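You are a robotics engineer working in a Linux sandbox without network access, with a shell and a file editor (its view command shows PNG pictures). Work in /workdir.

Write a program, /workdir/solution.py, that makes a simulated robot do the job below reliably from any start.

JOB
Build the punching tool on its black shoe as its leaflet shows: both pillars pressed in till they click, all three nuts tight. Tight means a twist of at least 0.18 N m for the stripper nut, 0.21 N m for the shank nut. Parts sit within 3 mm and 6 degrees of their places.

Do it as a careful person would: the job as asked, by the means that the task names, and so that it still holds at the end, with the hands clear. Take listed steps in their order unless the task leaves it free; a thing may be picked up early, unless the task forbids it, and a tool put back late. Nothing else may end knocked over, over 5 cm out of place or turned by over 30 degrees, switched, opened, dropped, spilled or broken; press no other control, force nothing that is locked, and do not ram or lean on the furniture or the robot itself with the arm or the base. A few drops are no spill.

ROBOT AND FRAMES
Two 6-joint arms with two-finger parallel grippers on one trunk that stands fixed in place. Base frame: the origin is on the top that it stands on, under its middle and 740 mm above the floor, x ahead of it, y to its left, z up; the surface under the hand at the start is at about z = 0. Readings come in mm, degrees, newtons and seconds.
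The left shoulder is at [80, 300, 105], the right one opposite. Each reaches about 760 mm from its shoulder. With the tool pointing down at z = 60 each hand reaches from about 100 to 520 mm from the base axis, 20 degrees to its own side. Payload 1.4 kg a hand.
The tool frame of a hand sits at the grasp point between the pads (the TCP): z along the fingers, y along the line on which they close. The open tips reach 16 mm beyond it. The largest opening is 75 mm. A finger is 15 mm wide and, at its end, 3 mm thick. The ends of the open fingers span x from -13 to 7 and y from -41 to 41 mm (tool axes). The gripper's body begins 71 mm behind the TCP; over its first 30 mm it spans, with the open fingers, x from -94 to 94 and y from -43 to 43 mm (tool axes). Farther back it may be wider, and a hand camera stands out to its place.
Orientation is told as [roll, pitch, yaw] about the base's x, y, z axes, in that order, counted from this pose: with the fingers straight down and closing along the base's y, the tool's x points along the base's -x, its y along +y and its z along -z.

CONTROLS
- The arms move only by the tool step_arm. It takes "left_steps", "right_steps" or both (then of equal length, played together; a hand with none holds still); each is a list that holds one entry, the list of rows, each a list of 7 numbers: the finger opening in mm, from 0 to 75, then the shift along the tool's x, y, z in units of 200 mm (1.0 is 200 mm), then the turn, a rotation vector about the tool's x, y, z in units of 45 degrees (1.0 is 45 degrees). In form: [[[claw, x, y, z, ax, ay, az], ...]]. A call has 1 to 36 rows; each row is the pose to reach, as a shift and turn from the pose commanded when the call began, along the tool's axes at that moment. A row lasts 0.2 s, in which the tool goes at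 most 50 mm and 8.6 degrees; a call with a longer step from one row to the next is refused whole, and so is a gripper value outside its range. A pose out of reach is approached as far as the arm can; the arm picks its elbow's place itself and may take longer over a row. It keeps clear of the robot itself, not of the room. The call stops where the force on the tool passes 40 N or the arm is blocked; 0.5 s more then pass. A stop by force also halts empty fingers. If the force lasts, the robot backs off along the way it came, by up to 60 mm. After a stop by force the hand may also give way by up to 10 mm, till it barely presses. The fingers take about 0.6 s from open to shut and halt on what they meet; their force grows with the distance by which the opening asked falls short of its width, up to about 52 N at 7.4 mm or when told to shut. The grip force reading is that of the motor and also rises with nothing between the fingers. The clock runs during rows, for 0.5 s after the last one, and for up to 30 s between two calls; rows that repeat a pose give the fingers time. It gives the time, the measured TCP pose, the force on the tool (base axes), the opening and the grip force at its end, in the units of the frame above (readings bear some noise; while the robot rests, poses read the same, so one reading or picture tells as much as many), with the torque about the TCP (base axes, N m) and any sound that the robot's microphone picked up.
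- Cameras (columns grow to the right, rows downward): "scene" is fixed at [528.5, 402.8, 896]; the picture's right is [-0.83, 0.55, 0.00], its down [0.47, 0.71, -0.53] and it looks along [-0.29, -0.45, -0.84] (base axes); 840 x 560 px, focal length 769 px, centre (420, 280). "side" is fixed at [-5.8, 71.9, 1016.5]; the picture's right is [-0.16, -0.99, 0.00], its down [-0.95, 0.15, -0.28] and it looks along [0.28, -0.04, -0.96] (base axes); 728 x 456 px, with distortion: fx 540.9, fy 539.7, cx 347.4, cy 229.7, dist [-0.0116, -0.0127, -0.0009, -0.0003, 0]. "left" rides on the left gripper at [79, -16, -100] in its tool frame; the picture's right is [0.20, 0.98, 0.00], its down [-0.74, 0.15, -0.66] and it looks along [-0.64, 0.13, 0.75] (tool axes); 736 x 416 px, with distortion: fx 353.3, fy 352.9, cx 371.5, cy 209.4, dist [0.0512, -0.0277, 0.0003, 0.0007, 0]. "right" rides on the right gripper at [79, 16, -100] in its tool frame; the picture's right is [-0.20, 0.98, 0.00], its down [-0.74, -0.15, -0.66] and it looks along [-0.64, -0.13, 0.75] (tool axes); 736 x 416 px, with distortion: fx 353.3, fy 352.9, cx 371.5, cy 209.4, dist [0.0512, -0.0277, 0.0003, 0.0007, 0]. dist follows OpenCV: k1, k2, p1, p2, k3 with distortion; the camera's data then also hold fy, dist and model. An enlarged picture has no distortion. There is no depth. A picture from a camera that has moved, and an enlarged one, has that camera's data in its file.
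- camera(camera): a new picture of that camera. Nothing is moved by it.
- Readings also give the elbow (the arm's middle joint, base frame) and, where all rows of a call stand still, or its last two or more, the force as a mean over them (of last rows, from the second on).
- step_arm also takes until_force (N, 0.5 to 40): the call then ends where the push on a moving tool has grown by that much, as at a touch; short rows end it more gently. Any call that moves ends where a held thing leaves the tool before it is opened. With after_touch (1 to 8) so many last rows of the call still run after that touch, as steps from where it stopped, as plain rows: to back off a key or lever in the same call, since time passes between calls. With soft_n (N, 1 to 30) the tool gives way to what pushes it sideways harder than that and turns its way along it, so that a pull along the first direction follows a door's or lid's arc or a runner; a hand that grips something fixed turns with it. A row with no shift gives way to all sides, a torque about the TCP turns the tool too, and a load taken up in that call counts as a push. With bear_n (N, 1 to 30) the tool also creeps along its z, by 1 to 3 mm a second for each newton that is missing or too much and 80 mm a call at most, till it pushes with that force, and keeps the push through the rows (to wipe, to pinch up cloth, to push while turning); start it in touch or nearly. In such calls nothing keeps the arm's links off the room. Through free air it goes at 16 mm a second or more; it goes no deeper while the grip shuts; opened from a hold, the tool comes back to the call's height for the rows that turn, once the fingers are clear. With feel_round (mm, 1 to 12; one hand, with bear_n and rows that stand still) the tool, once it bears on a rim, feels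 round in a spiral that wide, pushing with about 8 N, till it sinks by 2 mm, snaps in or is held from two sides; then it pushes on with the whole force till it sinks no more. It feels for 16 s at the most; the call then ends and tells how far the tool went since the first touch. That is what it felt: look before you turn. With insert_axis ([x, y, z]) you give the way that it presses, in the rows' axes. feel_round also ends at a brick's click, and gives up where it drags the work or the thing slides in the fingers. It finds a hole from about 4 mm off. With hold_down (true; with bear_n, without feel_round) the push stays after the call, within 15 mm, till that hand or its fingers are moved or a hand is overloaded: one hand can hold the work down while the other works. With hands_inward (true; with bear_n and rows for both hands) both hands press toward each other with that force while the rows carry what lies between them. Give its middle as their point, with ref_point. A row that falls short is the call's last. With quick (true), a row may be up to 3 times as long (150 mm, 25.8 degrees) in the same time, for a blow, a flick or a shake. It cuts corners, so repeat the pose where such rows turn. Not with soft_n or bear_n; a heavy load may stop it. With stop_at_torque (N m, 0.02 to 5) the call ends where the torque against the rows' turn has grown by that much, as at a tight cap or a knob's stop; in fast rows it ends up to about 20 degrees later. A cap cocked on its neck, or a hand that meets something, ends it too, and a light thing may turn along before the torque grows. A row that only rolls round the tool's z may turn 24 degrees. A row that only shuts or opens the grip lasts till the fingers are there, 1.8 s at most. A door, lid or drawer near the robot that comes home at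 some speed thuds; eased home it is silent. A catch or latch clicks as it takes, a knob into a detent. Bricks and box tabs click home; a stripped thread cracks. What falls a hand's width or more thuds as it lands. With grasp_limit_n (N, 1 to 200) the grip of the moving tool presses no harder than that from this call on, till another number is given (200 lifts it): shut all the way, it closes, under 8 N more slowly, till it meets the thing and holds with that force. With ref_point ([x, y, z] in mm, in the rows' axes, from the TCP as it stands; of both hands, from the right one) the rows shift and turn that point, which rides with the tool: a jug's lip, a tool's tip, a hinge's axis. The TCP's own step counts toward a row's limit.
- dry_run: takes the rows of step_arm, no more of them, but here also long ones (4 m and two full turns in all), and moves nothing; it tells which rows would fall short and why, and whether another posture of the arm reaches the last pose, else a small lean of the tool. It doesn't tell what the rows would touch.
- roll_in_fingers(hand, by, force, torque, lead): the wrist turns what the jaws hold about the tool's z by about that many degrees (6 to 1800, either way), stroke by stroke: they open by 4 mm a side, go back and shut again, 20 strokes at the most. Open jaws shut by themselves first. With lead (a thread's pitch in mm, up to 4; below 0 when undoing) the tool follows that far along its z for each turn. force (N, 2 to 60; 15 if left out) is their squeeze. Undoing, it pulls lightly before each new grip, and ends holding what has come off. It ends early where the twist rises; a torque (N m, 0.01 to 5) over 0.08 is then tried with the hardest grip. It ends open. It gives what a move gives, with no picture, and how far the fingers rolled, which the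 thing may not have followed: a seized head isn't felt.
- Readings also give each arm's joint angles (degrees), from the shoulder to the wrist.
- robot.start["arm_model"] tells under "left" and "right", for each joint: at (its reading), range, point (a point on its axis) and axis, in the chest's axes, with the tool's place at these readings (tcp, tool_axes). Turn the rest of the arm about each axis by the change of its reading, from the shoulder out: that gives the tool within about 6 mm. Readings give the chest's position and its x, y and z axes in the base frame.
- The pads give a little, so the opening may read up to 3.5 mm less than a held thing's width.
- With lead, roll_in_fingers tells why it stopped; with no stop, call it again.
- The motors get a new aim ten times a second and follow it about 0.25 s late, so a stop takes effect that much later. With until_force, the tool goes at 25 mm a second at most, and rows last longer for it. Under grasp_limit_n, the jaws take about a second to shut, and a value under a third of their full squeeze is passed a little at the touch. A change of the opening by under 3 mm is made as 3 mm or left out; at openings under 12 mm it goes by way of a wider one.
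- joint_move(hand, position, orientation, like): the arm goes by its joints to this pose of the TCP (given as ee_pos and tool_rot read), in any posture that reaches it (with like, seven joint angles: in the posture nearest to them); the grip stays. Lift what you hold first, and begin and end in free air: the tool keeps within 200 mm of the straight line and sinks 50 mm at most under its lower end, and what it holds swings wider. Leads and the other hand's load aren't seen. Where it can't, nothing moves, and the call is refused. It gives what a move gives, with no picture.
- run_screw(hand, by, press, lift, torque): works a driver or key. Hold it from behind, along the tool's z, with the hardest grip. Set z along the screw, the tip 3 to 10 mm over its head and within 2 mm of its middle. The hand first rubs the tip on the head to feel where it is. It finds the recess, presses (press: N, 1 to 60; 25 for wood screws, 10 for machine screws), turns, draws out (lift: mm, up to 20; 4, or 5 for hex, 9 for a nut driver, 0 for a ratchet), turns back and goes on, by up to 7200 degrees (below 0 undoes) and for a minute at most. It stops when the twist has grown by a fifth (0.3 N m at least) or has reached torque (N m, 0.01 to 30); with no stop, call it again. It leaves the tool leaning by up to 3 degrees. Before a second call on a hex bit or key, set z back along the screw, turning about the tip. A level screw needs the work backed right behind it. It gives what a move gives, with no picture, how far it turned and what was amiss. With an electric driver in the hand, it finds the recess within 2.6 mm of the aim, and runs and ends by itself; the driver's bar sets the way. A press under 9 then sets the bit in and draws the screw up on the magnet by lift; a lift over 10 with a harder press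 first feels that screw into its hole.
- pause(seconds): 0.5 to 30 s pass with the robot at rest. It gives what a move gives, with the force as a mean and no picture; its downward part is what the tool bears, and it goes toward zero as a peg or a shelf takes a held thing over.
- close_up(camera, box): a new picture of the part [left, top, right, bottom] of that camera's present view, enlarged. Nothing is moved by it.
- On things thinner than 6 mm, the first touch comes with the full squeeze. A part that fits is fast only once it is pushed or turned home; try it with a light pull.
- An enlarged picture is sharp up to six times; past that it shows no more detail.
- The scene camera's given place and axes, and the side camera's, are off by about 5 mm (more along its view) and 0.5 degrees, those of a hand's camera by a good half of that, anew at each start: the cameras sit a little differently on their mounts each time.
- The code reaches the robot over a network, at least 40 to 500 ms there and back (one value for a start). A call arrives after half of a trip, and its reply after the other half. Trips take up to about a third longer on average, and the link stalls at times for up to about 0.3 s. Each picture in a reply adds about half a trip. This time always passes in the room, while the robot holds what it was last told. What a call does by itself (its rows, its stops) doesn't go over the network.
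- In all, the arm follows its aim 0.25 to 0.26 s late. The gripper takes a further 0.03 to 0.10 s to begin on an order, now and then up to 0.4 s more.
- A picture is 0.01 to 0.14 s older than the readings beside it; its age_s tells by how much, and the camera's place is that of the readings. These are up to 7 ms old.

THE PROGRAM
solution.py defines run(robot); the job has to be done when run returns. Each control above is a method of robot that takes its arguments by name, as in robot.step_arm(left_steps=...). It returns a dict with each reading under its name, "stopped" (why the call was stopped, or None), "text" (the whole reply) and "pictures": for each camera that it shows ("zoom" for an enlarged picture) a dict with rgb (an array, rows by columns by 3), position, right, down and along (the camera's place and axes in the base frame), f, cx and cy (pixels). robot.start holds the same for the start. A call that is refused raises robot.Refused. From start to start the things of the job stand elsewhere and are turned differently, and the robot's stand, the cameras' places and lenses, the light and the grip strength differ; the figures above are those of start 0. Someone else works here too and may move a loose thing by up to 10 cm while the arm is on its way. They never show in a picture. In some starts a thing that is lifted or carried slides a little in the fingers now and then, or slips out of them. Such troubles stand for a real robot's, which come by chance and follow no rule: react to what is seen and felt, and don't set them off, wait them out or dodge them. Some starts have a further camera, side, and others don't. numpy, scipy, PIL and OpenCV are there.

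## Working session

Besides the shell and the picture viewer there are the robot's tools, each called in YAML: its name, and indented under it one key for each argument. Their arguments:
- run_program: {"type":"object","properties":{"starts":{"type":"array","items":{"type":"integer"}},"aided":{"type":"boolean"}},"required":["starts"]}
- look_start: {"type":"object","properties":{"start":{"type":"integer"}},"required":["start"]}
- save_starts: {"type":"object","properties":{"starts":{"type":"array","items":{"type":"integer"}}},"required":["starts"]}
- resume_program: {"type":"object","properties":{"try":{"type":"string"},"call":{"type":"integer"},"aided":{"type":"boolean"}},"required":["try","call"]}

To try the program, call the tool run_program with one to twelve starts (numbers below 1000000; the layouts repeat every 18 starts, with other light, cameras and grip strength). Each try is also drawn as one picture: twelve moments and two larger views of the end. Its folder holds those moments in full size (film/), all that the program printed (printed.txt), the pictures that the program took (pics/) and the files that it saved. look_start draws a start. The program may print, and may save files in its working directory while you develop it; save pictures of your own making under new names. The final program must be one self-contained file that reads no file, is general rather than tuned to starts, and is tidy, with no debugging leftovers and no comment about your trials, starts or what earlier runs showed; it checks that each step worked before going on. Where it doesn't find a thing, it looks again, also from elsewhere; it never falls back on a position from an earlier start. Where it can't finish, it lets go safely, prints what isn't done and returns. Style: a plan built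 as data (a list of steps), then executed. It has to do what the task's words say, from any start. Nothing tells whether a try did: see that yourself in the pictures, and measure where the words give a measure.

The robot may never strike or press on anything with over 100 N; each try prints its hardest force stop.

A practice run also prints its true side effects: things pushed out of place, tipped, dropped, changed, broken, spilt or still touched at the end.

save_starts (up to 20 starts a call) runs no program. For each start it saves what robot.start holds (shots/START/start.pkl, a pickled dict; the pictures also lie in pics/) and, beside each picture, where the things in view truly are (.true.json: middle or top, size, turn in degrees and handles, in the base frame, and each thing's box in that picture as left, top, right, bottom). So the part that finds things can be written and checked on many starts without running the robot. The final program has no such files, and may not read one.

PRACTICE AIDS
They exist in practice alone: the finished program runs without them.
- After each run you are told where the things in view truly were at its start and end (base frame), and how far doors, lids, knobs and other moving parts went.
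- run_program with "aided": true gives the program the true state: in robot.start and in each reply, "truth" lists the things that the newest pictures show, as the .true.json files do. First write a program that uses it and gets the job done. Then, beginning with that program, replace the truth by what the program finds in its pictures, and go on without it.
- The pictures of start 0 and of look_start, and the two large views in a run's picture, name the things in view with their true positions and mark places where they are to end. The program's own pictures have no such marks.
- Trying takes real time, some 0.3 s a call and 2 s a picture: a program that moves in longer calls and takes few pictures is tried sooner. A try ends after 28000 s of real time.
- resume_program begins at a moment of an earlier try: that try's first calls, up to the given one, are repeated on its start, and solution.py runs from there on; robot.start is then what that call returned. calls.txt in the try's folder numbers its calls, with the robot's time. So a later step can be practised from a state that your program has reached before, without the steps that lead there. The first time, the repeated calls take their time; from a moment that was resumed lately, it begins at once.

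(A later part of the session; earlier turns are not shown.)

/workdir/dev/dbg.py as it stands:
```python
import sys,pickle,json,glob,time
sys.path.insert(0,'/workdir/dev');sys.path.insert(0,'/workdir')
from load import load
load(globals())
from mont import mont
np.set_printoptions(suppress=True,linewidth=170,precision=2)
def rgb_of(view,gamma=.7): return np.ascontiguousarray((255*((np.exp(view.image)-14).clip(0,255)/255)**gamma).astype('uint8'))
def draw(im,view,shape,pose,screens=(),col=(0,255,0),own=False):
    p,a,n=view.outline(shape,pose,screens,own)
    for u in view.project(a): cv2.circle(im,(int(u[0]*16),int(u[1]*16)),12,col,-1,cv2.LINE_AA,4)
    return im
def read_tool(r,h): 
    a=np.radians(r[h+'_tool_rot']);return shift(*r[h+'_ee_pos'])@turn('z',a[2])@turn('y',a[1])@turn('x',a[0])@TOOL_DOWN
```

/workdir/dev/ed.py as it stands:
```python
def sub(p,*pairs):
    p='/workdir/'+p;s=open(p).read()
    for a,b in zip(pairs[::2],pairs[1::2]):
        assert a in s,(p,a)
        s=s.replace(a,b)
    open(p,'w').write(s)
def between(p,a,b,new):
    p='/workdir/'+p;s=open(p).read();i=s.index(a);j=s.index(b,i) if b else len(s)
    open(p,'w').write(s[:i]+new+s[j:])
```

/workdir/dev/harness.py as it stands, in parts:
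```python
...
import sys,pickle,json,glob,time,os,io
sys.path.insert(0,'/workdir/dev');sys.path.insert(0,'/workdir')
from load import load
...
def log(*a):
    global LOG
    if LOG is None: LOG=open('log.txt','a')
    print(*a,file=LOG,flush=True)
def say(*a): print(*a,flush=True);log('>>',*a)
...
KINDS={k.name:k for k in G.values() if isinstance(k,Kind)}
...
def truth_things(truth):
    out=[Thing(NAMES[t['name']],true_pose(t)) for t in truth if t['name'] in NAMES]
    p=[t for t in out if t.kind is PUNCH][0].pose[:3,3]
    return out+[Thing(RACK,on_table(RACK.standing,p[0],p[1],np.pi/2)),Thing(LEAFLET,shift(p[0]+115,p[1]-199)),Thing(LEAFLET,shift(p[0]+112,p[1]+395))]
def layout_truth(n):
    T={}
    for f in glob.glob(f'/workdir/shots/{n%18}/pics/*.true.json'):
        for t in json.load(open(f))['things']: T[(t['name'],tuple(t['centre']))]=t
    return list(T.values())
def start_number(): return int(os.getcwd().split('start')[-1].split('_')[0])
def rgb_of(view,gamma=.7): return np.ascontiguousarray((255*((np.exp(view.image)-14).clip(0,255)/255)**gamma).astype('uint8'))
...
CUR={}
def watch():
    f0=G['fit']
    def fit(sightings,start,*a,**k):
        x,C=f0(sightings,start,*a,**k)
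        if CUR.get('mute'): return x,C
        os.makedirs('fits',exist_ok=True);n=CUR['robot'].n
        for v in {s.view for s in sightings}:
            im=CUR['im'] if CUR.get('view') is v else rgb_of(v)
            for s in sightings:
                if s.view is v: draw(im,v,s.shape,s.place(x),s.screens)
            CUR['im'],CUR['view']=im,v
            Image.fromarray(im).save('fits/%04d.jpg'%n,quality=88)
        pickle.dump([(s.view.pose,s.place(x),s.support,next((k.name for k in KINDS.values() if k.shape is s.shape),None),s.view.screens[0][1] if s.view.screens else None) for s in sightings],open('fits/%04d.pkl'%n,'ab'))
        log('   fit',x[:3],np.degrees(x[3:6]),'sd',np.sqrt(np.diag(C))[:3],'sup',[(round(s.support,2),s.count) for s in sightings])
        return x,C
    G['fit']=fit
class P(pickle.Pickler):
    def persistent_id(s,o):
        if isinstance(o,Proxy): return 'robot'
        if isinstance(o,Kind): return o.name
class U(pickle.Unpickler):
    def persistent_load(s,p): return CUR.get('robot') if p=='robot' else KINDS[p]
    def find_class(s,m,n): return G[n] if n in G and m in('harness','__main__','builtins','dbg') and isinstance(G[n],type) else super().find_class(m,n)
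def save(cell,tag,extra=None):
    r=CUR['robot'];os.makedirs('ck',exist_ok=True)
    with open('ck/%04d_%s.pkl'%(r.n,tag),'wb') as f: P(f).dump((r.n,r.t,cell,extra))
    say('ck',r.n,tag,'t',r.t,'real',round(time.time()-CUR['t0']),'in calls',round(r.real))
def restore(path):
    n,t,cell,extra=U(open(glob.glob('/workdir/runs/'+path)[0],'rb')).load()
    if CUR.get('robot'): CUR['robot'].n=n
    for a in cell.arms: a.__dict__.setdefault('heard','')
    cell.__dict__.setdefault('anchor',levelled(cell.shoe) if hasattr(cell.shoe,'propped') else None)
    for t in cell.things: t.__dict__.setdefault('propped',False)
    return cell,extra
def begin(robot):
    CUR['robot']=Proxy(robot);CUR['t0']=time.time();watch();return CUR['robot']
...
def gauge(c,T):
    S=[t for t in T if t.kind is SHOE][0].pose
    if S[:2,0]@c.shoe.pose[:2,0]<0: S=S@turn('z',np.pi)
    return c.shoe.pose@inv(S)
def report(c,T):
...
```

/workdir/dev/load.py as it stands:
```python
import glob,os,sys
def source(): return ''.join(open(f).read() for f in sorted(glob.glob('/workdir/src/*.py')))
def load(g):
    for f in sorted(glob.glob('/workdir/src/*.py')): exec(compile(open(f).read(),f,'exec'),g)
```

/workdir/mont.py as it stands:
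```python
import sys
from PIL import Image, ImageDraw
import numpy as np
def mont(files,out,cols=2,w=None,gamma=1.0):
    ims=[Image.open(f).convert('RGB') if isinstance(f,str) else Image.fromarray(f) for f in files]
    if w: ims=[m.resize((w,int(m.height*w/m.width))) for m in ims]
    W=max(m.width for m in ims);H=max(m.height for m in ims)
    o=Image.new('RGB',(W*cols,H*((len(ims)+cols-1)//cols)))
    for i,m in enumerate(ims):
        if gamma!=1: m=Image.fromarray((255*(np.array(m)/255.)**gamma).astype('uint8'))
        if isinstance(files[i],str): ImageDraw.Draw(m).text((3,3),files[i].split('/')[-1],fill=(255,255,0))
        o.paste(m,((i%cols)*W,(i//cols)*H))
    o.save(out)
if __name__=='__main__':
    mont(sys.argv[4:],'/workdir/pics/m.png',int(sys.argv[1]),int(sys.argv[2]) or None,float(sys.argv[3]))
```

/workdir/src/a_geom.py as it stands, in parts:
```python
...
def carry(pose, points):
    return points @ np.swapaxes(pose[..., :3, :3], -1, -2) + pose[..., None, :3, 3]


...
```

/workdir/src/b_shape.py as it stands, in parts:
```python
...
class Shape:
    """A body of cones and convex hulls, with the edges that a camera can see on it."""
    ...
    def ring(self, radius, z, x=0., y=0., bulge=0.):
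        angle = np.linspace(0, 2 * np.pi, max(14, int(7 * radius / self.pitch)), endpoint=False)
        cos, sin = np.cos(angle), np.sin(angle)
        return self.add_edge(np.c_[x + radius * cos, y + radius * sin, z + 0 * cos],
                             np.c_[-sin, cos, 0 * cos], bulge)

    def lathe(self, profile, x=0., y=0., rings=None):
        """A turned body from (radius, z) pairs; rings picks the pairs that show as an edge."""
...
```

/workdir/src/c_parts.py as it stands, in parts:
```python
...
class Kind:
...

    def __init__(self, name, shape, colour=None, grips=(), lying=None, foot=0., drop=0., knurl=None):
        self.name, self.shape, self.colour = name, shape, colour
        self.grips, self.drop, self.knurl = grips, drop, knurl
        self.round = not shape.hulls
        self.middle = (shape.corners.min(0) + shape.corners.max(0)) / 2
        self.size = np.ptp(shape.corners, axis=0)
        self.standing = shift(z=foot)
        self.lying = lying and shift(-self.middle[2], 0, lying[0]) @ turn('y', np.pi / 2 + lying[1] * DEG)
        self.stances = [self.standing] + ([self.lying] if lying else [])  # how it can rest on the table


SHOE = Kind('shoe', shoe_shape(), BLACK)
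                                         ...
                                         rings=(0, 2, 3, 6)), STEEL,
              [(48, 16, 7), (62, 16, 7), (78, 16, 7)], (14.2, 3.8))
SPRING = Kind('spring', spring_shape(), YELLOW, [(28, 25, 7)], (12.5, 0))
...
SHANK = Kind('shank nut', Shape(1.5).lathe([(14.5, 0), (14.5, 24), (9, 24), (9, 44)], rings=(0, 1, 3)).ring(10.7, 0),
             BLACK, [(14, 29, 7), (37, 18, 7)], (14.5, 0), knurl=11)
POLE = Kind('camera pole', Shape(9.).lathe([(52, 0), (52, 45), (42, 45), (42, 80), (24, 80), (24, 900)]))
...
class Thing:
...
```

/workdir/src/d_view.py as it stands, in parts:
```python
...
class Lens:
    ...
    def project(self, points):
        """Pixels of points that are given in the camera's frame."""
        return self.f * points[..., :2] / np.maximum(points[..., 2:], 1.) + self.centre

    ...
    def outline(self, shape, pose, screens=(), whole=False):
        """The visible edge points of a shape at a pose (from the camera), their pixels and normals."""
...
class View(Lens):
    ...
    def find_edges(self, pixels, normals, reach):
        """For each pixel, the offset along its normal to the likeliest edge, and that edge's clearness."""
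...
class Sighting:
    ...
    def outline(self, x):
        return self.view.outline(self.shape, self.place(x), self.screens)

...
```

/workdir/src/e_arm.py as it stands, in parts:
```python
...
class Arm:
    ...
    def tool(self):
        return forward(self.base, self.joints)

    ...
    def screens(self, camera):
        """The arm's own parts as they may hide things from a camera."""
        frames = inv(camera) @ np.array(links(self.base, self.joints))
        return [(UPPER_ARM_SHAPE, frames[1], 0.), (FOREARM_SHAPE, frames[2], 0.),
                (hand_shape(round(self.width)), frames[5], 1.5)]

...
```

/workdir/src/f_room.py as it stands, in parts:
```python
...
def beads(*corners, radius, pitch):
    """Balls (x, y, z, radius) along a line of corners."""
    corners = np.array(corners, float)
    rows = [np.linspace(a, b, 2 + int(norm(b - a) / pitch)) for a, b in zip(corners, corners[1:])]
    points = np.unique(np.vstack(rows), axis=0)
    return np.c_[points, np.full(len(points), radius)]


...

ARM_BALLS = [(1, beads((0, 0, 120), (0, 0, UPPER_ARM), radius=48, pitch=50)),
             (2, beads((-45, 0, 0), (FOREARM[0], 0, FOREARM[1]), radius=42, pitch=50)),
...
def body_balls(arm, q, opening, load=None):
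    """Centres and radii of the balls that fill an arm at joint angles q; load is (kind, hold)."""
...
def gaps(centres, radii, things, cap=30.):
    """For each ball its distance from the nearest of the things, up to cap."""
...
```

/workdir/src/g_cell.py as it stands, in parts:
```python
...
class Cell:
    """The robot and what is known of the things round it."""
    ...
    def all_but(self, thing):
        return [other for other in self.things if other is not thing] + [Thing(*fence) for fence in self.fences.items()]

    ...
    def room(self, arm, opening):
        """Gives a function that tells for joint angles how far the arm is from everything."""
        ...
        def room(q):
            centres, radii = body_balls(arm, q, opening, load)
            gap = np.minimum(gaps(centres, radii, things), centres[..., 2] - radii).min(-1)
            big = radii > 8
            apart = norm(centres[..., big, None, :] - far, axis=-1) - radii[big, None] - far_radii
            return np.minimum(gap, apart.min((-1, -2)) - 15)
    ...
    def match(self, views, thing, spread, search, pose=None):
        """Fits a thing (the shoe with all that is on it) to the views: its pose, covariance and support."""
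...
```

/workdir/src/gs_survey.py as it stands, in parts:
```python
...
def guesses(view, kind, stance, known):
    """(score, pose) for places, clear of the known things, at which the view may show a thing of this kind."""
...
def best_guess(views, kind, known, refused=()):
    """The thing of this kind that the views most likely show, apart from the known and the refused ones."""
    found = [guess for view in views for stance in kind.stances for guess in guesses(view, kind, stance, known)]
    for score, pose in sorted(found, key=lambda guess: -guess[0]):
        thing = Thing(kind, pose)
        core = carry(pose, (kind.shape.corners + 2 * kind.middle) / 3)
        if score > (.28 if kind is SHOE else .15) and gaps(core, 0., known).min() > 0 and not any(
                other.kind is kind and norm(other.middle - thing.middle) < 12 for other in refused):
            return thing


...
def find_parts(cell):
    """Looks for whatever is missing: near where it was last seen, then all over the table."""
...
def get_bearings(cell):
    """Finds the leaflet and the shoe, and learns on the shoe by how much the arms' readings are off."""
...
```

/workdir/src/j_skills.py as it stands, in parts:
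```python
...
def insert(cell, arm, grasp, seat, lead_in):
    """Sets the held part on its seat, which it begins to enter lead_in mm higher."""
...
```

```bash
cd /workdir; python - <<'EOF'
import sys;sys.path.insert(0,'/workdir/dev')
from ed import *
sub('dev/harness.py',"""    G['fit']=fit
""","""    G['fit']=fit
    s0=Cell.snap
    def snap(cell,camera,*a,**k):
        v=s0(cell,camera,*a,**k);os.makedirs('snaps',exist_ok=True);w=copy.copy(v);w.image=None;w.answers={}
        jpg=cv2.imencode('.png',np.rint(np.exp(v.image)-14).clip(0,255).astype('uint8'))[1] if CUR.get('keep',True) else None
        with open('snaps/%04d_%s.pkl'%(CUR['robot'].n,sys._getframe(1).f_code.co_name),'wb') as f: P(f).dump((cell,w,jpg,camera.name,CUR.get('subject')))
        return v
    Cell.snap=snap
    l0=Cell.look_at
    def look_at(cell,arm,thing,*a,**k):
        CUR['subject']=thing;m=thing.middle;r=l0(cell,arm,thing,*a,**k);log('LOOK',thing.kind.name,m,thing.middle-m,r,thing.propped);CUR['subject']=None;return r
    Cell.look_at=look_at
""","def begin(robot):","""def load_snap(path):
    cell,v,png,name,thing=U(open(glob.glob('/workdir/runs/'+path)[0],'rb')).load()
    v.image=np.log(cv2.imdecode(png,1).astype(np.float32)+14);return cell,v,name,thing
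def begin(robot):""")
sub('src/c_parts.py',"""        self.stances = [self.standing] + ([self.lying] if lying else [])  # how it can rest on the table
""","""        self.stances = [self.standing] + ([self.lying] if lying else [])  # how it can rest on the table
        self.usual = self.lying if lies else self.standing
""","foot=0., drop=0., knurl=None):","lies=False, foot=0., drop=0., knurl=None):",
"(14.2, 3.8))","(14.2, 3.8), True)","(14.5, 0), knurl=11)","(14.5, 0), True, knurl=11)")
sub('src/gs_survey.py',"for stance in kind.stances for guess in guesses(view, kind, stance, known)]","for stance in [kind.usual] for guess in guesses(view, kind, stance, known)]")
EOF
cat > solution.py <<'EOF'
import sys;sys.path.insert(0,'/workdir/dev')
from xp import *
import traceback
def run(robot):
    robot=begin(robot);c=Cell(robot)
    T=truth_things(layout_truth(start_number()))
    try:
        get_bearings(c);save(c,'bear')
        find_parts(c);save(c,'found')
    except Trouble as e: say('TROUBLE',e,[f.name for f in traceback.extract_tb(e.__traceback__)]);save(c,'trouble')
    say(report(c,T))
EOF
```

```text
(no output)
```

run_program:
  starts: [19,27,32,34]

```text
start 19: the program ran to its end; ended at 36 s after 22 calls; force stops 0; side effects: none; picture: runs/026_start19/film.png
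truly, at the start (base frame, mm): die shoe middle [295.0, -7.0, 28.0], turned -164.0 degrees; die spring middle [159.0, 119.0, 22.0], turned 37.0 degrees; die spring middle [143.0, 15.0, 22.0], turned 134.0 degrees; round die middle [382.0, 171.0, 11.0], turned 156.0 degrees; stripper bar middle [-10.0, -200.0, 5.0], turned 168.0 degrees; punch plate middle [262.0, -430.0, 13.0], turned -9.0 degrees; round punch middle [300.0, 145.0, 37.0], turned -90.0 degrees; guide pillar middle [343.0, 178.0, 11.0], turned 162.0 degrees; stripper nut middle [334.0, -258.0, 7.0], turned 46.0 degrees; guide pillar middle [136.0, -80.0, 11.0], turned -148.0 degrees; stripper nut middle [185.0, -158.0, 7.0], turned 145.0 degrees; shank nut middle [289.0, -159.0, 15.0], turned -136.0 degrees; round stone middle [284.0, 322.0, 10.0], turned -90.0 degrees; hexagon stone middle [286.0, 378.0, 9.0], turned -76.0 degrees; small round stone middle [232.0, 350.0, 9.0], turned -90.0 degrees; hexagon stone middle [178.0, 320.0, 9.0], turned -50.0 degrees
truly, at the end (base frame, mm): die shoe middle [295.0, -7.0, 28.0], turned -164.0 degrees; die spring middle [159.0, 119.0, 22.0], turned 37.0 degrees; die spring middle [143.0, 15.0, 22.0], turned 134.0 degrees; round die middle [382.0, 171.0, 11.0], turned 156.0 degrees; stripper bar middle [-10.0, -200.0, 5.0], turned 168.0 degrees; punch plate middle [262.0, -430.0, 13.0], turned -9.0 degrees; round punch middle [300.0, 145.0, 37.0], turned -90.0 degrees; guide pillar middle [343.0, 178.0, 11.0], turned 162.0 degrees; stripper nut middle [334.0, -258.0, 7.0], turned 46.0 degrees; guide pillar middle [136.0, -80.0, 11.0], turned -148.0 degrees; stripper nut middle [185.0, -158.0, 7.0], turned 145.0 degrees; shank nut middle [289.0, -159.0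, 15.0], turned -136.0 degrees; punching tool leaflet middle [509.0, -50.0, 133.0], turned -90.0 degrees; round stone middle [284.0, 322.0, 10.0], turned -90.0 degrees; hexagon stone middle [178.0, 320.0, 9.0], turned -50.0 degrees; small round stone middle [232.0, 350.0, 9.0], turned -90.0 degrees
TROUBLE no clear way for the arm ['run', 'get_bearings', 'park', 'travel', 'find_way']
ck 22 trouble t 35.5 real 42 in calls 25
G[-11  -6   1] leafl[12 11  0]

start 27: the program ran to its end; ended at 213 s after 92 calls; force stops 0; side effects: none; picture: runs/026_start27/film.png
truly, at the start (base frame, mm): die shoe middle [200.0, -8.0, 28.0], turned 87.0 degrees; die spring middle [347.0, -41.0, 22.0], turned 172.0 degrees; die spring middle [437.0, 158.0, 22.0], turned 15.0 degrees; round die middle [449.0, 264.0, 11.0], turned 133.0 degrees; stripper bar middle [338.0, -186.0, 5.0], turned 154.0 degrees; punch plate middle [190.0, -195.0, 13.0], turned 20.0 degrees; round punch middle [350.0, 145.0, 37.0], turned -90.0 degrees; guide pillar middle [169.0, 151.0, 11.0], turned -138.0 degrees; stripper nut middle [290.0, -77.0, 7.0], turned -13.0 degrees; guide pillar middle [358.0, 260.0, 11.0], turned 34.0 degrees; stripper nut middle [220.0, -284.0, 7.0], turned 62.0 degrees; shank nut middle [262.0, -439.0, 15.0], turned -95.0 degrees; round stone middle [334.0, 322.0, 10.0], turned -90.0 degrees; hexagon stone middle [336.0, 378.0, 9.0], turned -76.0 degrees; small round stone middle [282.0, 350.0, 9.0], turned -90.0 degrees; hexagon stone middle [228.0, 320.0, 9.0], turned -50.0 degrees
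truly, at the end (base frame, mm): die shoe middle [200.0, -8.0, 28.0], turned 87.0 degrees; die spring middle [347.0, -41.0, 22.0], turned 172.0 degrees; die spring middle [437.0, 158.0, 22.0], turned 15.0 degrees; round die middle [449.0, 264.0, 11.0], turned 133.0 degrees; stripper bar middle [338.0, -186.0, 5.0], turned 154.0 degrees; punch plate middle [190.0, -195.0, 13.0], turned 20.0 degrees; round punch middle [350.0, 145.0, 37.0], turned -90.0 degrees; guide pillar middle [169.0, 151.0, 11.0], turned -138.0 degrees; stripper nut middle [290.0, -77.0, 7.0], turned -13.0 degrees; guide pillar middle [358.0, 260.0, 11.0], turned 34.0 degrees; stripper nut middle [220.0, -284.0, 7.0], turned 62.0 degrees; shank nut middle [262.0, -439.0, 15.0], turned -95.0 degrees; round stone middle [334.0, 322.0, 10.0], turned -90.0 degrees; hexagon stone middle [336.0, 378.0, 9.0], turned -76.0 degrees; small round stone middle [282.0, 350.0, 9.0], turned -90.0 degrees; hexagon stone middle [228.0, 320.0, 9.0], turned -50.0 degrees
ck 38 bear t 87.7 real 87 in calls 55
ck 92 found t 212.1 real 222 in calls 131
G[-5  2  2] leafl[7 3 0] plate[-1 -2  0] rack[1 2 0] punch[1 1 0] bar[ 2 -1  0] nut[0 1 0] nut[ 1 -2  0] sprin[-1 -1  0] sprin[0 2 0] shank[ 1 -6  1]a3 pilla[-1 -1  0]a0 pilla[1 4 0]a0 die[0 3 0]

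start 32: the program ran to its end; ended at 192 s after 89 calls; force stops 0; side effects: none; picture: runs/026_start32/film.png
truly, at the start (base frame, mm): die shoe middle [330.0, -50.0, 28.0], turned -90.0 degrees; die spring middle [469.0, 74.0, 22.0], turned 147.0 degrees; die spring middle [120.0, -108.0, 22.0], turned -10.0 degrees; round die middle [153.0, -46.0, 11.0], turned -81.0 degrees; stripper bar middle [221.0, -17.0, 5.0], turned 15.0 degrees; punch plate middle [377.0, -231.0, 13.0], turned -94.0 degrees; round punch middle [400.0, 145.0, 37.0], turned -90.0 degrees; guide pillar middle [150.0, 6.0, 20.0], turned 91.0 degrees; stripper nut middle [407.0, 19.0, 7.0], turned 133.0 degrees; guide pillar middle [166.0, 184.0, 11.0], turned 67.0 degrees; stripper nut middle [311.0, -337.0, 7.0], turned -179.0 degrees; shank nut middle [260.0, -198.0, 15.0], turned 44.0 degrees; round stone middle [384.0, 322.0, 10.0], turned -90.0 degrees; hexagon stone middle [386.0, 378.0, 9.0], turned -76.0 degrees; small round stone middle [332.0, 350.0, 9.0], turned -90.0 degrees; hexagon stone middle [278.0, 320.0, 9.0], turned -50.0 degrees
truly, at the end (base frame, mm): die shoe middle [330.0, -50.0, 28.0], turned -90.0 degrees; die spring middle [469.0, 74.0, 22.0], turned 147.0 degrees; die spring middle [120.0, -108.0, 22.0], turned -10.0 degrees; round die middle [153.0, -46.0, 11.0], turned -81.0 degrees; stripper bar middle [221.0, -17.0, 5.0], turned 15.0 degrees; punch plate middle [377.0, -231.0, 13.0], turned -94.0 degrees; round punch middle [400.0, 145.0, 37.0], turned -90.0 degrees; guide pillar middle [150.0, 6.0, 20.0], turned 91.0 degrees; stripper nut middle [407.0, 19.0, 7.0], turned 133.0 degrees; guide pillar middle [166.0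, 184.0, 11.0], turned 67.0 degrees; stripper nut middle [311.0, -337.0, 7.0], turned -179.0 degrees; shank nut middle [260.0, -198.0, 15.0], turned 44.0 degrees; hexagon stone middle [278.0, 320.0, 9.0], turned -50.0 degrees; small round stone middle [332.0, 350.0, 9.0], turned -90.0 degrees; round stone middle [384.0, 322.0, 10.0], turned -90.0 degrees; hexagon stone middle [386.0, 378.0, 9.0], turned -76.0 degrees
ck 38 bear t 76.4 real 77 in calls 49
TROUBLE no clear way for the arm ['run', 'find_parts', 'pick_out', 'inspect', 'park', 'travel', 'find_way']
ck 89 trouble t 192.0 real 219 in calls 119
G[-1  0  1] leafl[15  5  0] plate[2 0 0] rack[2 2 0] punch[2 2 0] bar[-1  2  0] nut[2 0 0] nut[ 0 -3  0] sprin[2 0 0] sprin[-2  0  0] shank[-3 -1  4]a4 pilla[3 3 0]a2 die[0 1 0]

start 34: the program ran to its end; ended at 250 s after 96 calls; force stops 0; side effects: none; picture: runs/026_start34/film.png
truly, at the start (base frame, mm): die shoe middle [340.0, -19.0, 28.0], turned 134.0 degrees; die spring middle [394.0, 294.0, 22.0], turned -177.0 degrees; die spring middle [114.0, 207.0, 22.0], turned 88.0 degrees; round die middle [276.0, 136.0, 11.0], turned 115.0 degrees; stripper bar middle [205.0, -46.0, 5.0], turned -34.0 degrees; punch plate middle [141.0, -147.0, 13.0], turned 13.0 degrees; round punch middle [350.0, 145.0, 37.0], turned -90.0 degrees; guide pillar middle [164.0, 79.0, 11.0], turned 93.0 degrees; stripper nut middle [417.0, -185.0, 7.0], turned -41.0 degrees; guide pillar middle [112.0, 123.0, 11.0], turned 21.0 degrees; stripper nut middle [306.0, -206.0, 7.0], turned 143.0 degrees; shank nut middle [-4.0, -101.0, 15.0], turned -93.0 degrees; round stone middle [334.0, 322.0, 10.0], turned -90.0 degrees; hexagon stone middle [336.0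, 378.0, 9.0], turned -76.0 degrees; small round stone middle [282.0, 350.0, 9.0], turned -90.0 degrees; hexagon stone middle [228.0, 320.0, 9.0], turned -50.0 degrees
truly, at the end (base frame, mm): die shoe middle [340.0, -19.0, 28.0], turned 134.0 degrees; die spring middle [394.0, 294.0, 22.0], turned -177.0 degrees; die spring middle [114.0, 207.0, 22.0], turned 88.0 degrees; round die middle [276.0, 136.0, 11.0], turned 115.0 degrees; stripper bar middle [205.0, -46.0, 5.0], turned -34.0 degrees; punch plate middle [141.0, -147.0, 13.0], turned 13.0 degrees; round punch middle [350.0, 145.0, 37.0], turned -90.0 degrees; guide pillar middle [164.0, 79.0, 11.0], turned 93.0 degrees; stripper nut middle [417.0, -185.0, 7.0], turned -41.0 degrees; guide pillar middle [112.0, 123.0, 11.0], turned 21.0 degrees; stripper nut middle [306.0, -206.0, 7.0], turned 143.0 degrees; shank nut middle [-4.0, -101.0, 15.0], turned -93.0 degrees; round stone middle [334.0, 322.0, 10.0], turned -90.0 degrees; hexagon stone middle [336.0, 378.0, 9.0], turned -76.0 degrees; small round stone middle [282.0, 350.0, 9.0], turned -90.0 degrees; hexagon stone middle [228.0, 320.0, 9.0], turned -50.0 degrees
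ck 38 bear t 96.7 real 85 in calls 59
ck 96 found t 249.0 real 246 in calls 151
G[ 6  3 -7] leafl[-1  2  0] plate[-2  0  0] rack[-1  3  0] punch[1 3 0] bar[0 0 0] nut[ 3 -2  0] nut[ 1 -1  0] sprin[0 5 0] sprin[ 2 -1  0] shank[-3  0  0]a0 pillaP[5 4 7]a16 pilla[-1  5  0]a0 die[0 0 0]
```

```bash
cd /workdir/dev; cat > t9.py <<'EOF'
from harness import *
for p in ('026_start19/ck/*trouble*','026_start32/ck/*trouble*'):
    c,_=restore(p)
    for a in c.arms:
        r=c.room(a,75);print(a.name,np.degrees(a.joints),a.tool[:3,3],r(np.array([a.joints,PARKED[a.name]])))
        print(r(np.linspace(a.joints,PARKED[a.name],20)).astype(int))
        for q in (a.joints,PARKED[a.name]):
            ce,ra=body_balls(a,q,75);print([(t.kind.name,int(gaps(ce,ra,[t],80.).min())) for t in c.all_but(None) if gaps(ce,ra,[t],80.).min()<80])
EOF
OMP_NUM_THREADS=1 python t9.py
```

```text
left [-78.24 -18.06 138.74  14.16 -29.91  90.8 ] [242.88  11.84 143.76] [30.   5.1]
[30 30 30 29 28 26 25 24 22 21 19 17 15 14 12 10  9  7  6  5]
[('camera pole', 61), ('foot of an arm', 32), ('shoe', 58), ('room of parts not yet seen', 34)]
[('foot of an arm', 5)]
right [-20.57 -45.28 115.68  69.45  -0.12  -0.37] [ 213.91 -357.71  217.48] [4.37 4.62]
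[4 4 4 4 4 4 4 4 4 4 4 4 4 4 4 4 4 4 4 4]
[('foot of an arm', 4), ('end of the work place', 68)]
[('foot of an arm', 4), ('end of the work place', 70)]
left [ 20.97 -44.97 114.74  70.14   0.7    0.72] [213.11 357.19 224.45] [6.63 6.6 ]
[6 6 6 6 6 6 6 6 6 6 6 6 6 6 6 6 6 6 6 6]
[('foot of an arm', 6)]
[('foot of an arm', 6)]
right [ 43.81 -19.11 130.11  32.77 -18.28  85.3 ] [217.76 -18.57 144.07] [30.    4.93]
[30 30 29 27 26 25 24 22 21 19 18 16 15 13 11 10  8  7  6  4]
[('foot of an arm', 31), ('room of parts not yet seen', 36)]
[('foot of an arm', 4), ('end of the work place', 70)]
```

```bash
cd /workdir; python - <<'EOF'
import sys;sys.path.insert(0,'/workdir/dev')
from ed import *
sub('src/f_room.py',"beads((0, 0, 120), (0, 0, UPPER_ARM)","beads((0, 0, 165), (0, 0, UPPER_ARM)")
EOF
cat >> dev/harness.py <<'EOF'
def judged(v,shape,pose,screens=(),im=None,gamma=.7):
    im=rgb_of(v,gamma) if im is None else im
    p,a,n=v.outline(shape,inv(v.pose)@pose,screens)
    if len(p)<2: return im
    size=a[:,2]/v.f;px=v.project(a);miss,clear=v.find_edges(px,n,max(2.,.6/np.median(size)));ok=clear*(abs(miss)<np.maximum(1.2,.5/size))
    for u,k in zip(px,ok): cv2.circle(im,(int(u[0]*16),int(u[1]*16)),18,(int(255*(1-k)),int(255*k),0),-1,cv2.LINE_AA,4)
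    return im
def snaps(pat,kinds=None):
    for f in sorted(glob.glob('/workdir/runs/'+pat)):
        f=f[len('/workdir/runs/'):];cell,v,name,thing=load_snap(f)
        if kinds is None or (thing and thing.kind in kinds): yield f,cell,v,name,thing
def true_for(f,cell,thing):
    T=truth_things(layout_truth(int(f.split('start')[1].split('/')[0].split('_')[0])));Gg=gauge(cell,T)
    return min([Thing(t.kind,Gg@t.pose) for t in T if t.kind is thing.kind],key=lambda t:norm(t.middle-thing.middle))
EOF
cat > dev/t10.py <<'EOF'
from harness import *
ims=[]
for f,c,v,name,t in snaps(sys.argv[1],[KINDS[k] for k in sys.argv[2].split(',')]):
    tr=true_for(f,c,t);pose,_,s=c.match([v],t,[5,5,.6,.012,.012,.03],5,tr.pose)
    print(f,round(s,2),Thing(t.kind,pose).middle-tr.middle);ims.append(judged(v,t.kind.shape,pose,c.screens(v,t)))
mont(ims[:12],'/workdir/pics/m.png',3,600)
EOF
cd dev; OMP_NUM_THREADS=1 python t10.py '026_*/snaps/*look_at*' 'shank nut,pillar'
```

```text
026_start27/snaps/0069_look_at.pkl 0.6 [ 0.44 -6.71  0.18]
026_start27/snaps/0086_look_at.pkl 0.78 [-1.45 -0.55  0.08]
026_start27/snaps/0090_look_at.pkl 0.79 [0.75 4.13 0.1 ]
026_start32/snaps/0077_look_at.pkl 0.0 [0. 0. 0.]
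026_start32/snaps/0079_look_at.pkl 0.0 [0. 0. 0.]
026_start32/snaps/0083_look_at.pkl 0.71 [ 0.02 -0.87  0.18]
026_start34/snaps/0077_look_at.pkl 0.91 [-2.86  0.02  0.31]
026_start34/snaps/0082_look_at.pkl 0.81 [-0.54  5.06 -0.14]
026_start34/snaps/0084_look_at.pkl 0.76 [1.37 4.46 0.07]
026_start34/snaps/0086_look_at.pkl 0.73 [-0.2   0.27  0.09]
```

View /workdir/pics/m.png

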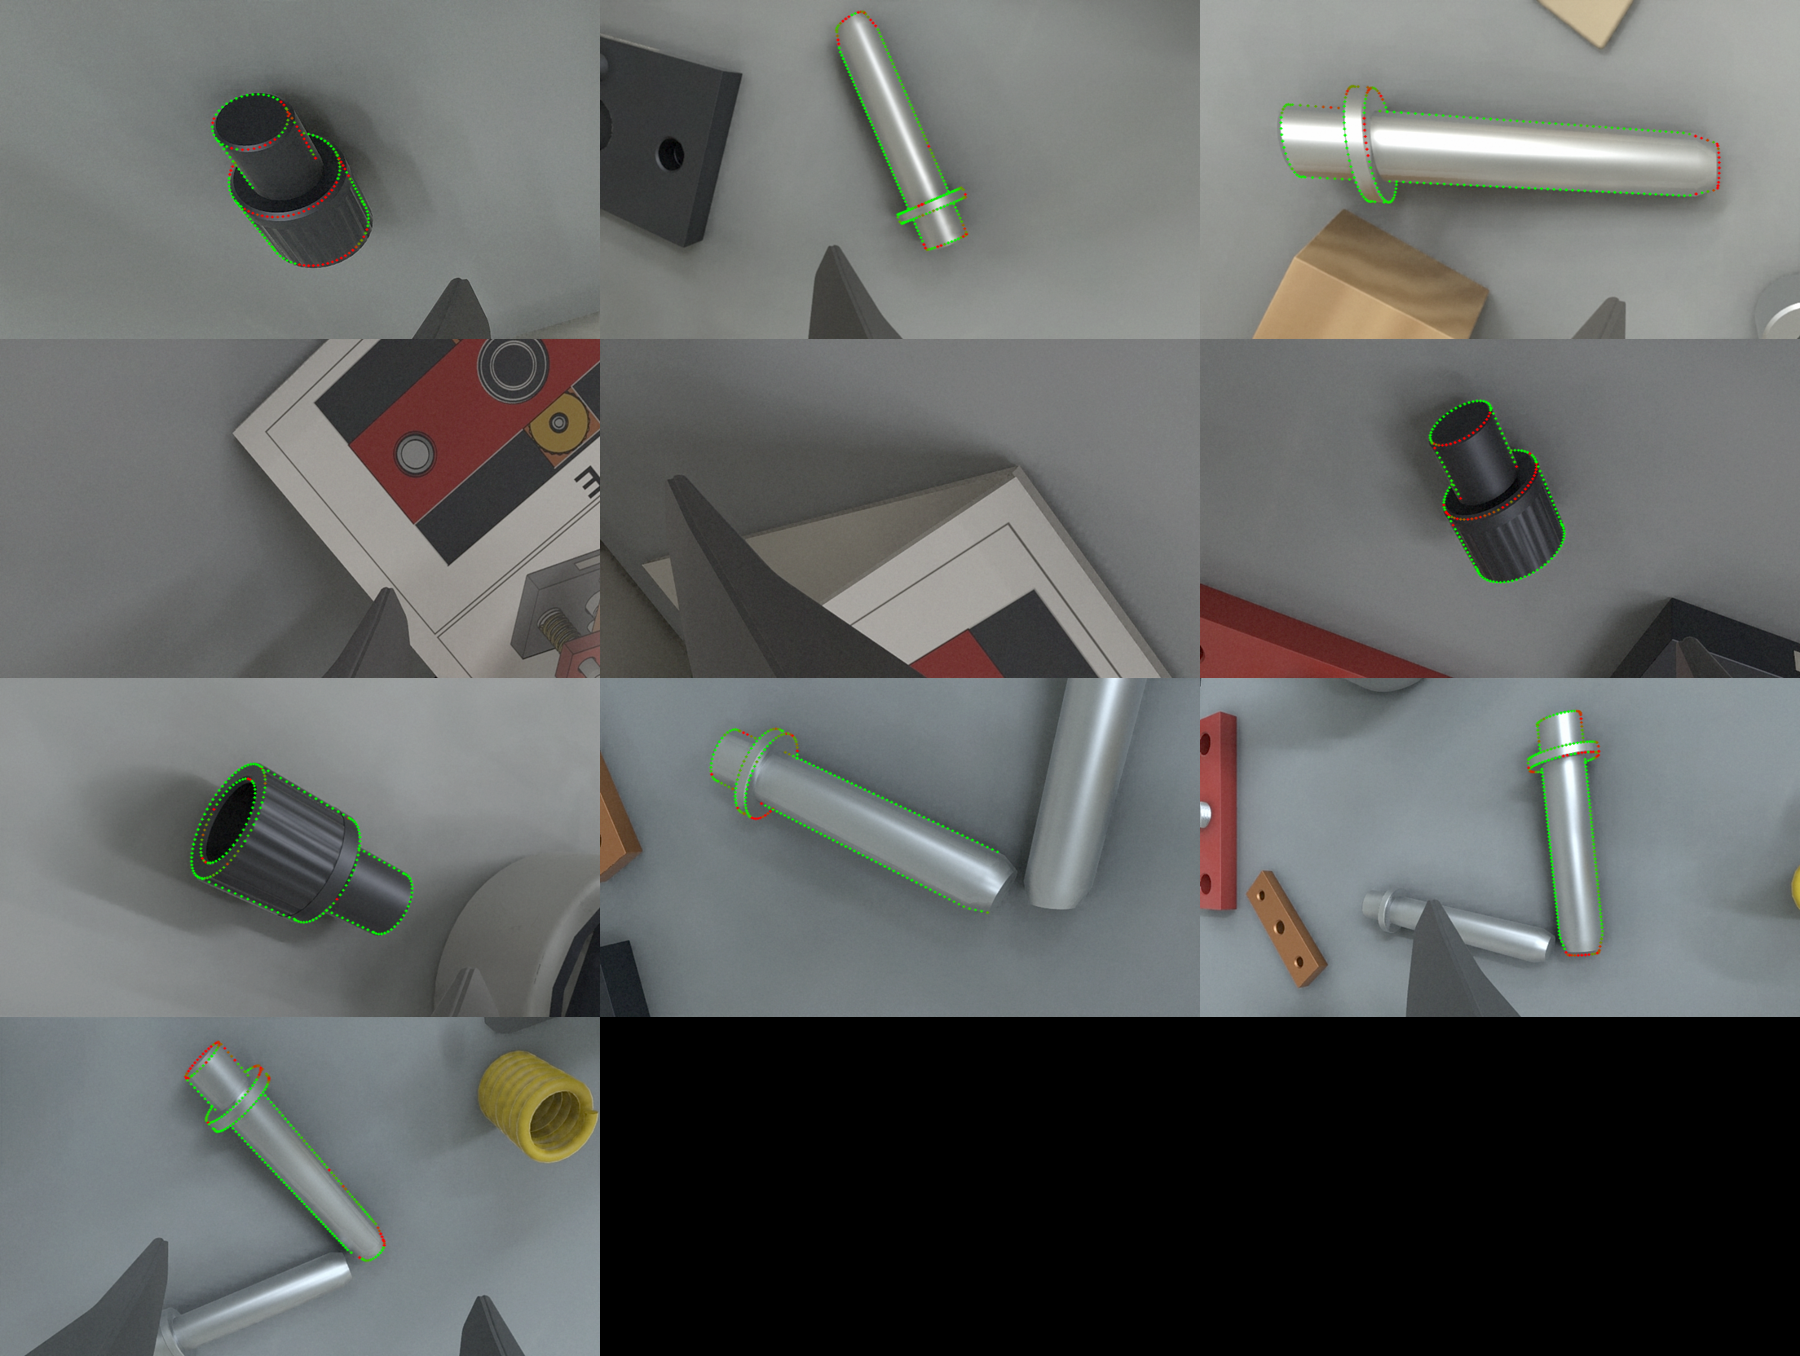

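```bash
cd /workdir/dev; cat > t11.py <<'EOF'
from harness import *
ims=[]
for p in ('026_start27/snaps/0069*','026_start32/snaps/0083*','026_start34/snaps/0077*','026_start27/snaps/0090*','026_start34/snaps/0082*','026_start34/snaps/0084*'):
  for f,c,v,name,t in snaps(p):
    tr=true_for(f,c,t);pose,_,s=c.match([v],t,[5,5,.6,.012,.012,.03],5,tr.pose)
    px=v.project(carry(inv(v.pose)@pose,t.kind.shape.corners));m=px.mean(0).astype(int);r=int(np.ptp(px,axis=0).max()*.5)
    im=np.pad(rgb_of(v,.45 if t.kind is SHANK else 1),((400,400),(400,400),(0,0)));ims.append(cv2.resize(im[m[1]+400-r:m[1]+400+r,m[0]+400-r:m[0]+400+r],(500,500),interpolation=cv2.INTER_CUBIC))
mont(ims,'/workdir/pics/m.png',3)
EOF
OMP_NUM_THREADS=1 python t11.py; sed -n 1,71p dims.py | cut -c1-220 | head -40
```

```text
from dbg import *
from scipy.optimize import least_squares
def shoe(d):
    s=Shape(2.5).block((-75,-45,0),(75,45,d['h'])).ring(d['rp'],d['h'])
    for k in(-1,1):
        s.ring(d['rb'],d['h'],k*d['xb']).lathe([(d['rs'],d['h']),(d['rs'],d['zs']),(d['rt'],d['zs']),(d['rt'],53.5),(2,55)],0,k*d['ys'],rings=(1,4))
    return s
def bar(d):
    s=Shape().block((-13,-43,0),(13,43,10)).ring(d['rc'],10)
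    for k in(-1,1): s.ring(d['r'],10,0,k*d['y'])
    return s
def plate(d):
    s=Shape(2.5).block((-75,-22,0),(75,22,d['h'])).lathe([(d['rb'],d['h']),(d['rb'],26)],rings=(1,)).ring(d['rc'],26)
    for k in(-1,1): s.ring(d['r'],d['h'],k*d['x'])
    return s
def die(d): return Shape(1.5).lathe([(d['r'],0),(d['r'],21),(d['r2'],22)],rings=(0,2)).ring(d['ri'],22)
def nut(d): return Shape(1.5).lathe([(d['r'],0),(d['r'],d['h'])]).ring(d['ri'],d['h'])
def spring(d): return Shape(1.5).lathe([(d['r'],2),(d['r'],d['h'])]).ring(d['ri'],d['h'])
def pillar(d): return Shape(1.5).lathe([(d['rf'],0),(d['rf'],d['z1']),(13,d['z1']),(13,d['z2']),(d['r'],d['z2']),(d['r'],d['z3']),(d['rt'],99)],rings=(0,2,3,6))
def shank(d): return Shape(1.5).lathe([(d['r'],0),(d['r'],d['z']),(d['rs'],d['z']),(d['rs'],44)],rings=(0,1,3)).ring(d['ri'],0)
def rack(d):
    s=Shape(2.5).block((-d['l'],-d['w'],0),(d['l'],d['w'],d['h'])).lathe([(d['rp'],d['h']),(d['rp'],d['zh']),(7.5,d['zh']),(7.5,69)],rings=(2,3))
    for k in(-1,1): s.ring(d['r'],d['h'],k*d['x'])
    return s
M={'die shoe':(shoe,dict(h=20,rp=15,rb=9.5,xb=52,rs=7,zs=35,rt=3,ys=29)),'stripper bar':(bar,dict(rc=5,r=4,y=29)),'punch plate':(plate,dict(h=16,rb=9,rc=5.5,r=9,x=52)),'round die':(die,dict(r=13.5,r2=12.5,ri=4)),'strippe
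s,o=pickle.load(open('../runs/005_start0/out.pkl','rb'))
ims=[]
for name,k in [('die shoe',0),('shank nut',0),('stripper bar',0),('stripper nut',1),('guide pillar',1),('punch plate',0),('round die',0),('round punch',0),('die spring',0)]:
    if len(sys.argv)>1 and name not in sys.argv[1:]: continue
    t=[t for t in s['truth'] if t['name']==name][k]
    P=shift(*t['centre'])@turn('z',t['yaw']*DEG)
    if t['tilt']: P=P@turn('x',t['tilt']*DEG)
    P=P@shift(z=-t['size'][2]/2)
    if name=='round punch':P[2,3]=0
    mk,d=M[name];d=dict(d);V=[View(e['c']['pictures']['zoom']) for e in o if e['what']==name]
    Ps=[]
    for v in V:
        best=None
        for flip in ([np.eye(4)] if not t['tilt'] else [shift(z=t['size'][2]/2)@turn('y',a*np.pi/2)@shift(z=-t['size'][2]/2) for a in range(4)]):
            X=inv(v.pose)@P@flip
```

View /workdir/pics/m.png

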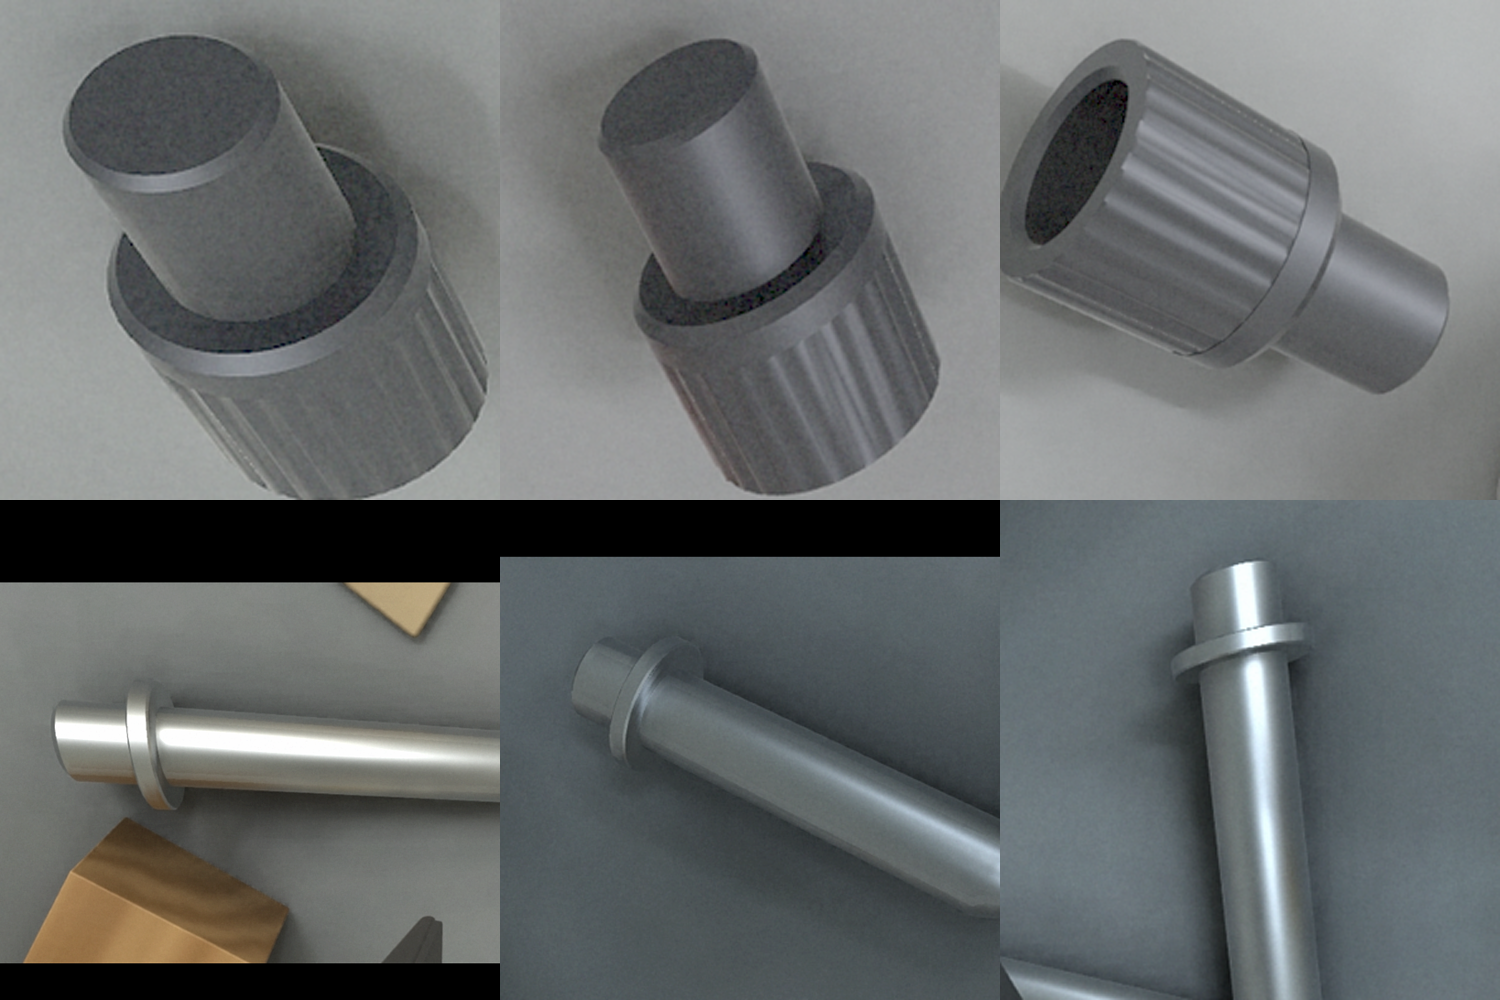

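```bash
cd /workdir/dev; cat > dims2.py <<'EOF'
from harness import *
M={'shank nut':(lambda d:Shape(1.).lathe([(d['r'],0),(d['r'],d['z']-d['c']),(d['r']-d['c'],d['z']),(d['rs'],d['z']),(d['rs'],d['h']-d['c2']),(d['rs']-d['c2'],d['h'])],rings=(0,1,2,4,5)).ring(d['ri'],0),dict(r=14.5,z=24.5,c=1,rs=9,h=44,c2=1,ri=10.7)),
'pillar':(lambda d:Shape(1.).lathe([(d['rf']-d['c'],0),(d['rf'],d['c']),(d['rf'],d['z1']),(d['rc'],d['z1']),(d['rc'],d['z2']),(d['r'],d['z2']),(d['r'],d['z3']),(d['rt'],d['h'])],rings=(0,3,4,7)),dict(rf=8,c=.8,z1=14,rc=13,z2=18,r=8,z3=91,rt=5.5,h=99)),
'die':(lambda d:Shape(1.).lathe([(d['r'],0),(d['r'],d['h']-d['c']),(d['r']-d['c'],d['h'])],rings=(0,1,2)).ring(d['ri'],d['h']),dict(r=13.5,h=22,c=1,ri=4.2)),
'punch':(lambda d:Shape(1.).lathe([(4, 0), (4, 11), (d['r'], 11), (d['r'], d['z']), (d['rh'], d['z']), (d['rh'], 65-d['c']), (d['rh']-d['c'], 65)],rings=(4, 5, 6)),dict(r=5,z=55,rh=7.5,c=.7))}
name=sys.argv[1];mk,d=M[name];K=KINDS[name];D=[]
for f,c,v,_,t in snaps(sys.argv[2],[K]):
    tr=true_for(f,c,t);pose,_,s=c.match([v],t,[5,5,.6,.012,.012,.03],5,tr.pose)
    if s>.55:D.append([c,v,t,pose])
def score(d):
    K.shape=mk(d);out=[]
    for c,v,t,pose in D:
        pose,_,s=c.match([v],t,[1,1,1,.01,.01,.01],0,pose)
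        p,a,n=v.outline(K.shape,inv(v.pose)@pose,c.screens(v,t));size=a[:,2]/v.f;miss,clear=v.find_edges(v.project(a),n,max(2,.8/np.median(size)))
        out.append(np.mean(clear*np.exp(-(miss*size/.35)**2)))
    return np.mean(out)
best=score(d);print(len(D),best)
for step in(.5,.25,.25,.125):
    for k in d:
        for sg in(1,-1):
            while True:
                e=dict(d);e[k]+=sg*step
                if e[k]<=0:break
                s=score(e)
                if s>best+.001:best,d=s,e
                else:break
print(name,best,d)
EOF
export OMP_NUM_THREADS=1; (python dims2.py 'shank nut' '026_*/snaps/*look_at*'; python dims2.py 'die' '026_*/snaps/*look_at*') & python dims2.py pillar '026_*/snaps/*look_at*'; python dims2.py punch '026_*/snaps/*look_at*'; wait;  python t10.py '026_*/snaps/*look_at*' 'die,spring'
```

```text
3 0.5295695825397865
shank nut 0.7605929817032676 {'r': 15.125, 'z': 24.5, 'c': 1.5, 'rs': 9.5, 'h': 44.375, 'c2': 1, 'ri': 11.2}
3 0.4623199338852339
die 0.7680454158198535 {'r': 14.125, 'h': 22.25, 'c': 1, 'ri': 4.2}
5 0.6391787779970717
pillar 0.7126267682590466 {'rf': 8, 'c': 0.050000000000000044, 'z1': 14, 'rc': 12.75, 'z2': 17.75, 'r': 8.125, 'z3': 92.75, 'rt': 5.5, 'h': 99}
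2 0.8108406354966149
punch 0.8380976411648549 {'r': 5, 'z': 55.25, 'rh': 7.5, 'c': 0.825}
026_start27/snaps/0079_look_at.pkl 0.77 [-0.73 -0.54 -0.06]
026_start27/snaps/0088_look_at.pkl 0.61 [ 0.13  1.53 -0.09]
026_start27/snaps/0092_look_at.pkl 0.65 [-0.31  3.17  0.06]
026_start32/snaps/0085_look_at.pkl 0.68 [-1.98  0.13  0.16]
026_start32/snaps/0087_look_at.pkl 0.68 [-0.21  0.57  0.08]
026_start34/snaps/0088_look_at.pkl 0.59 [-0.09 -0.27 -0.06]
026_start34/snaps/0094_look_at.pkl 0.54 [ 2.  -1.2  0.2]
026_start34/snaps/0096_look_at.pkl 0.51 [0.18 4.89 0.24]
```

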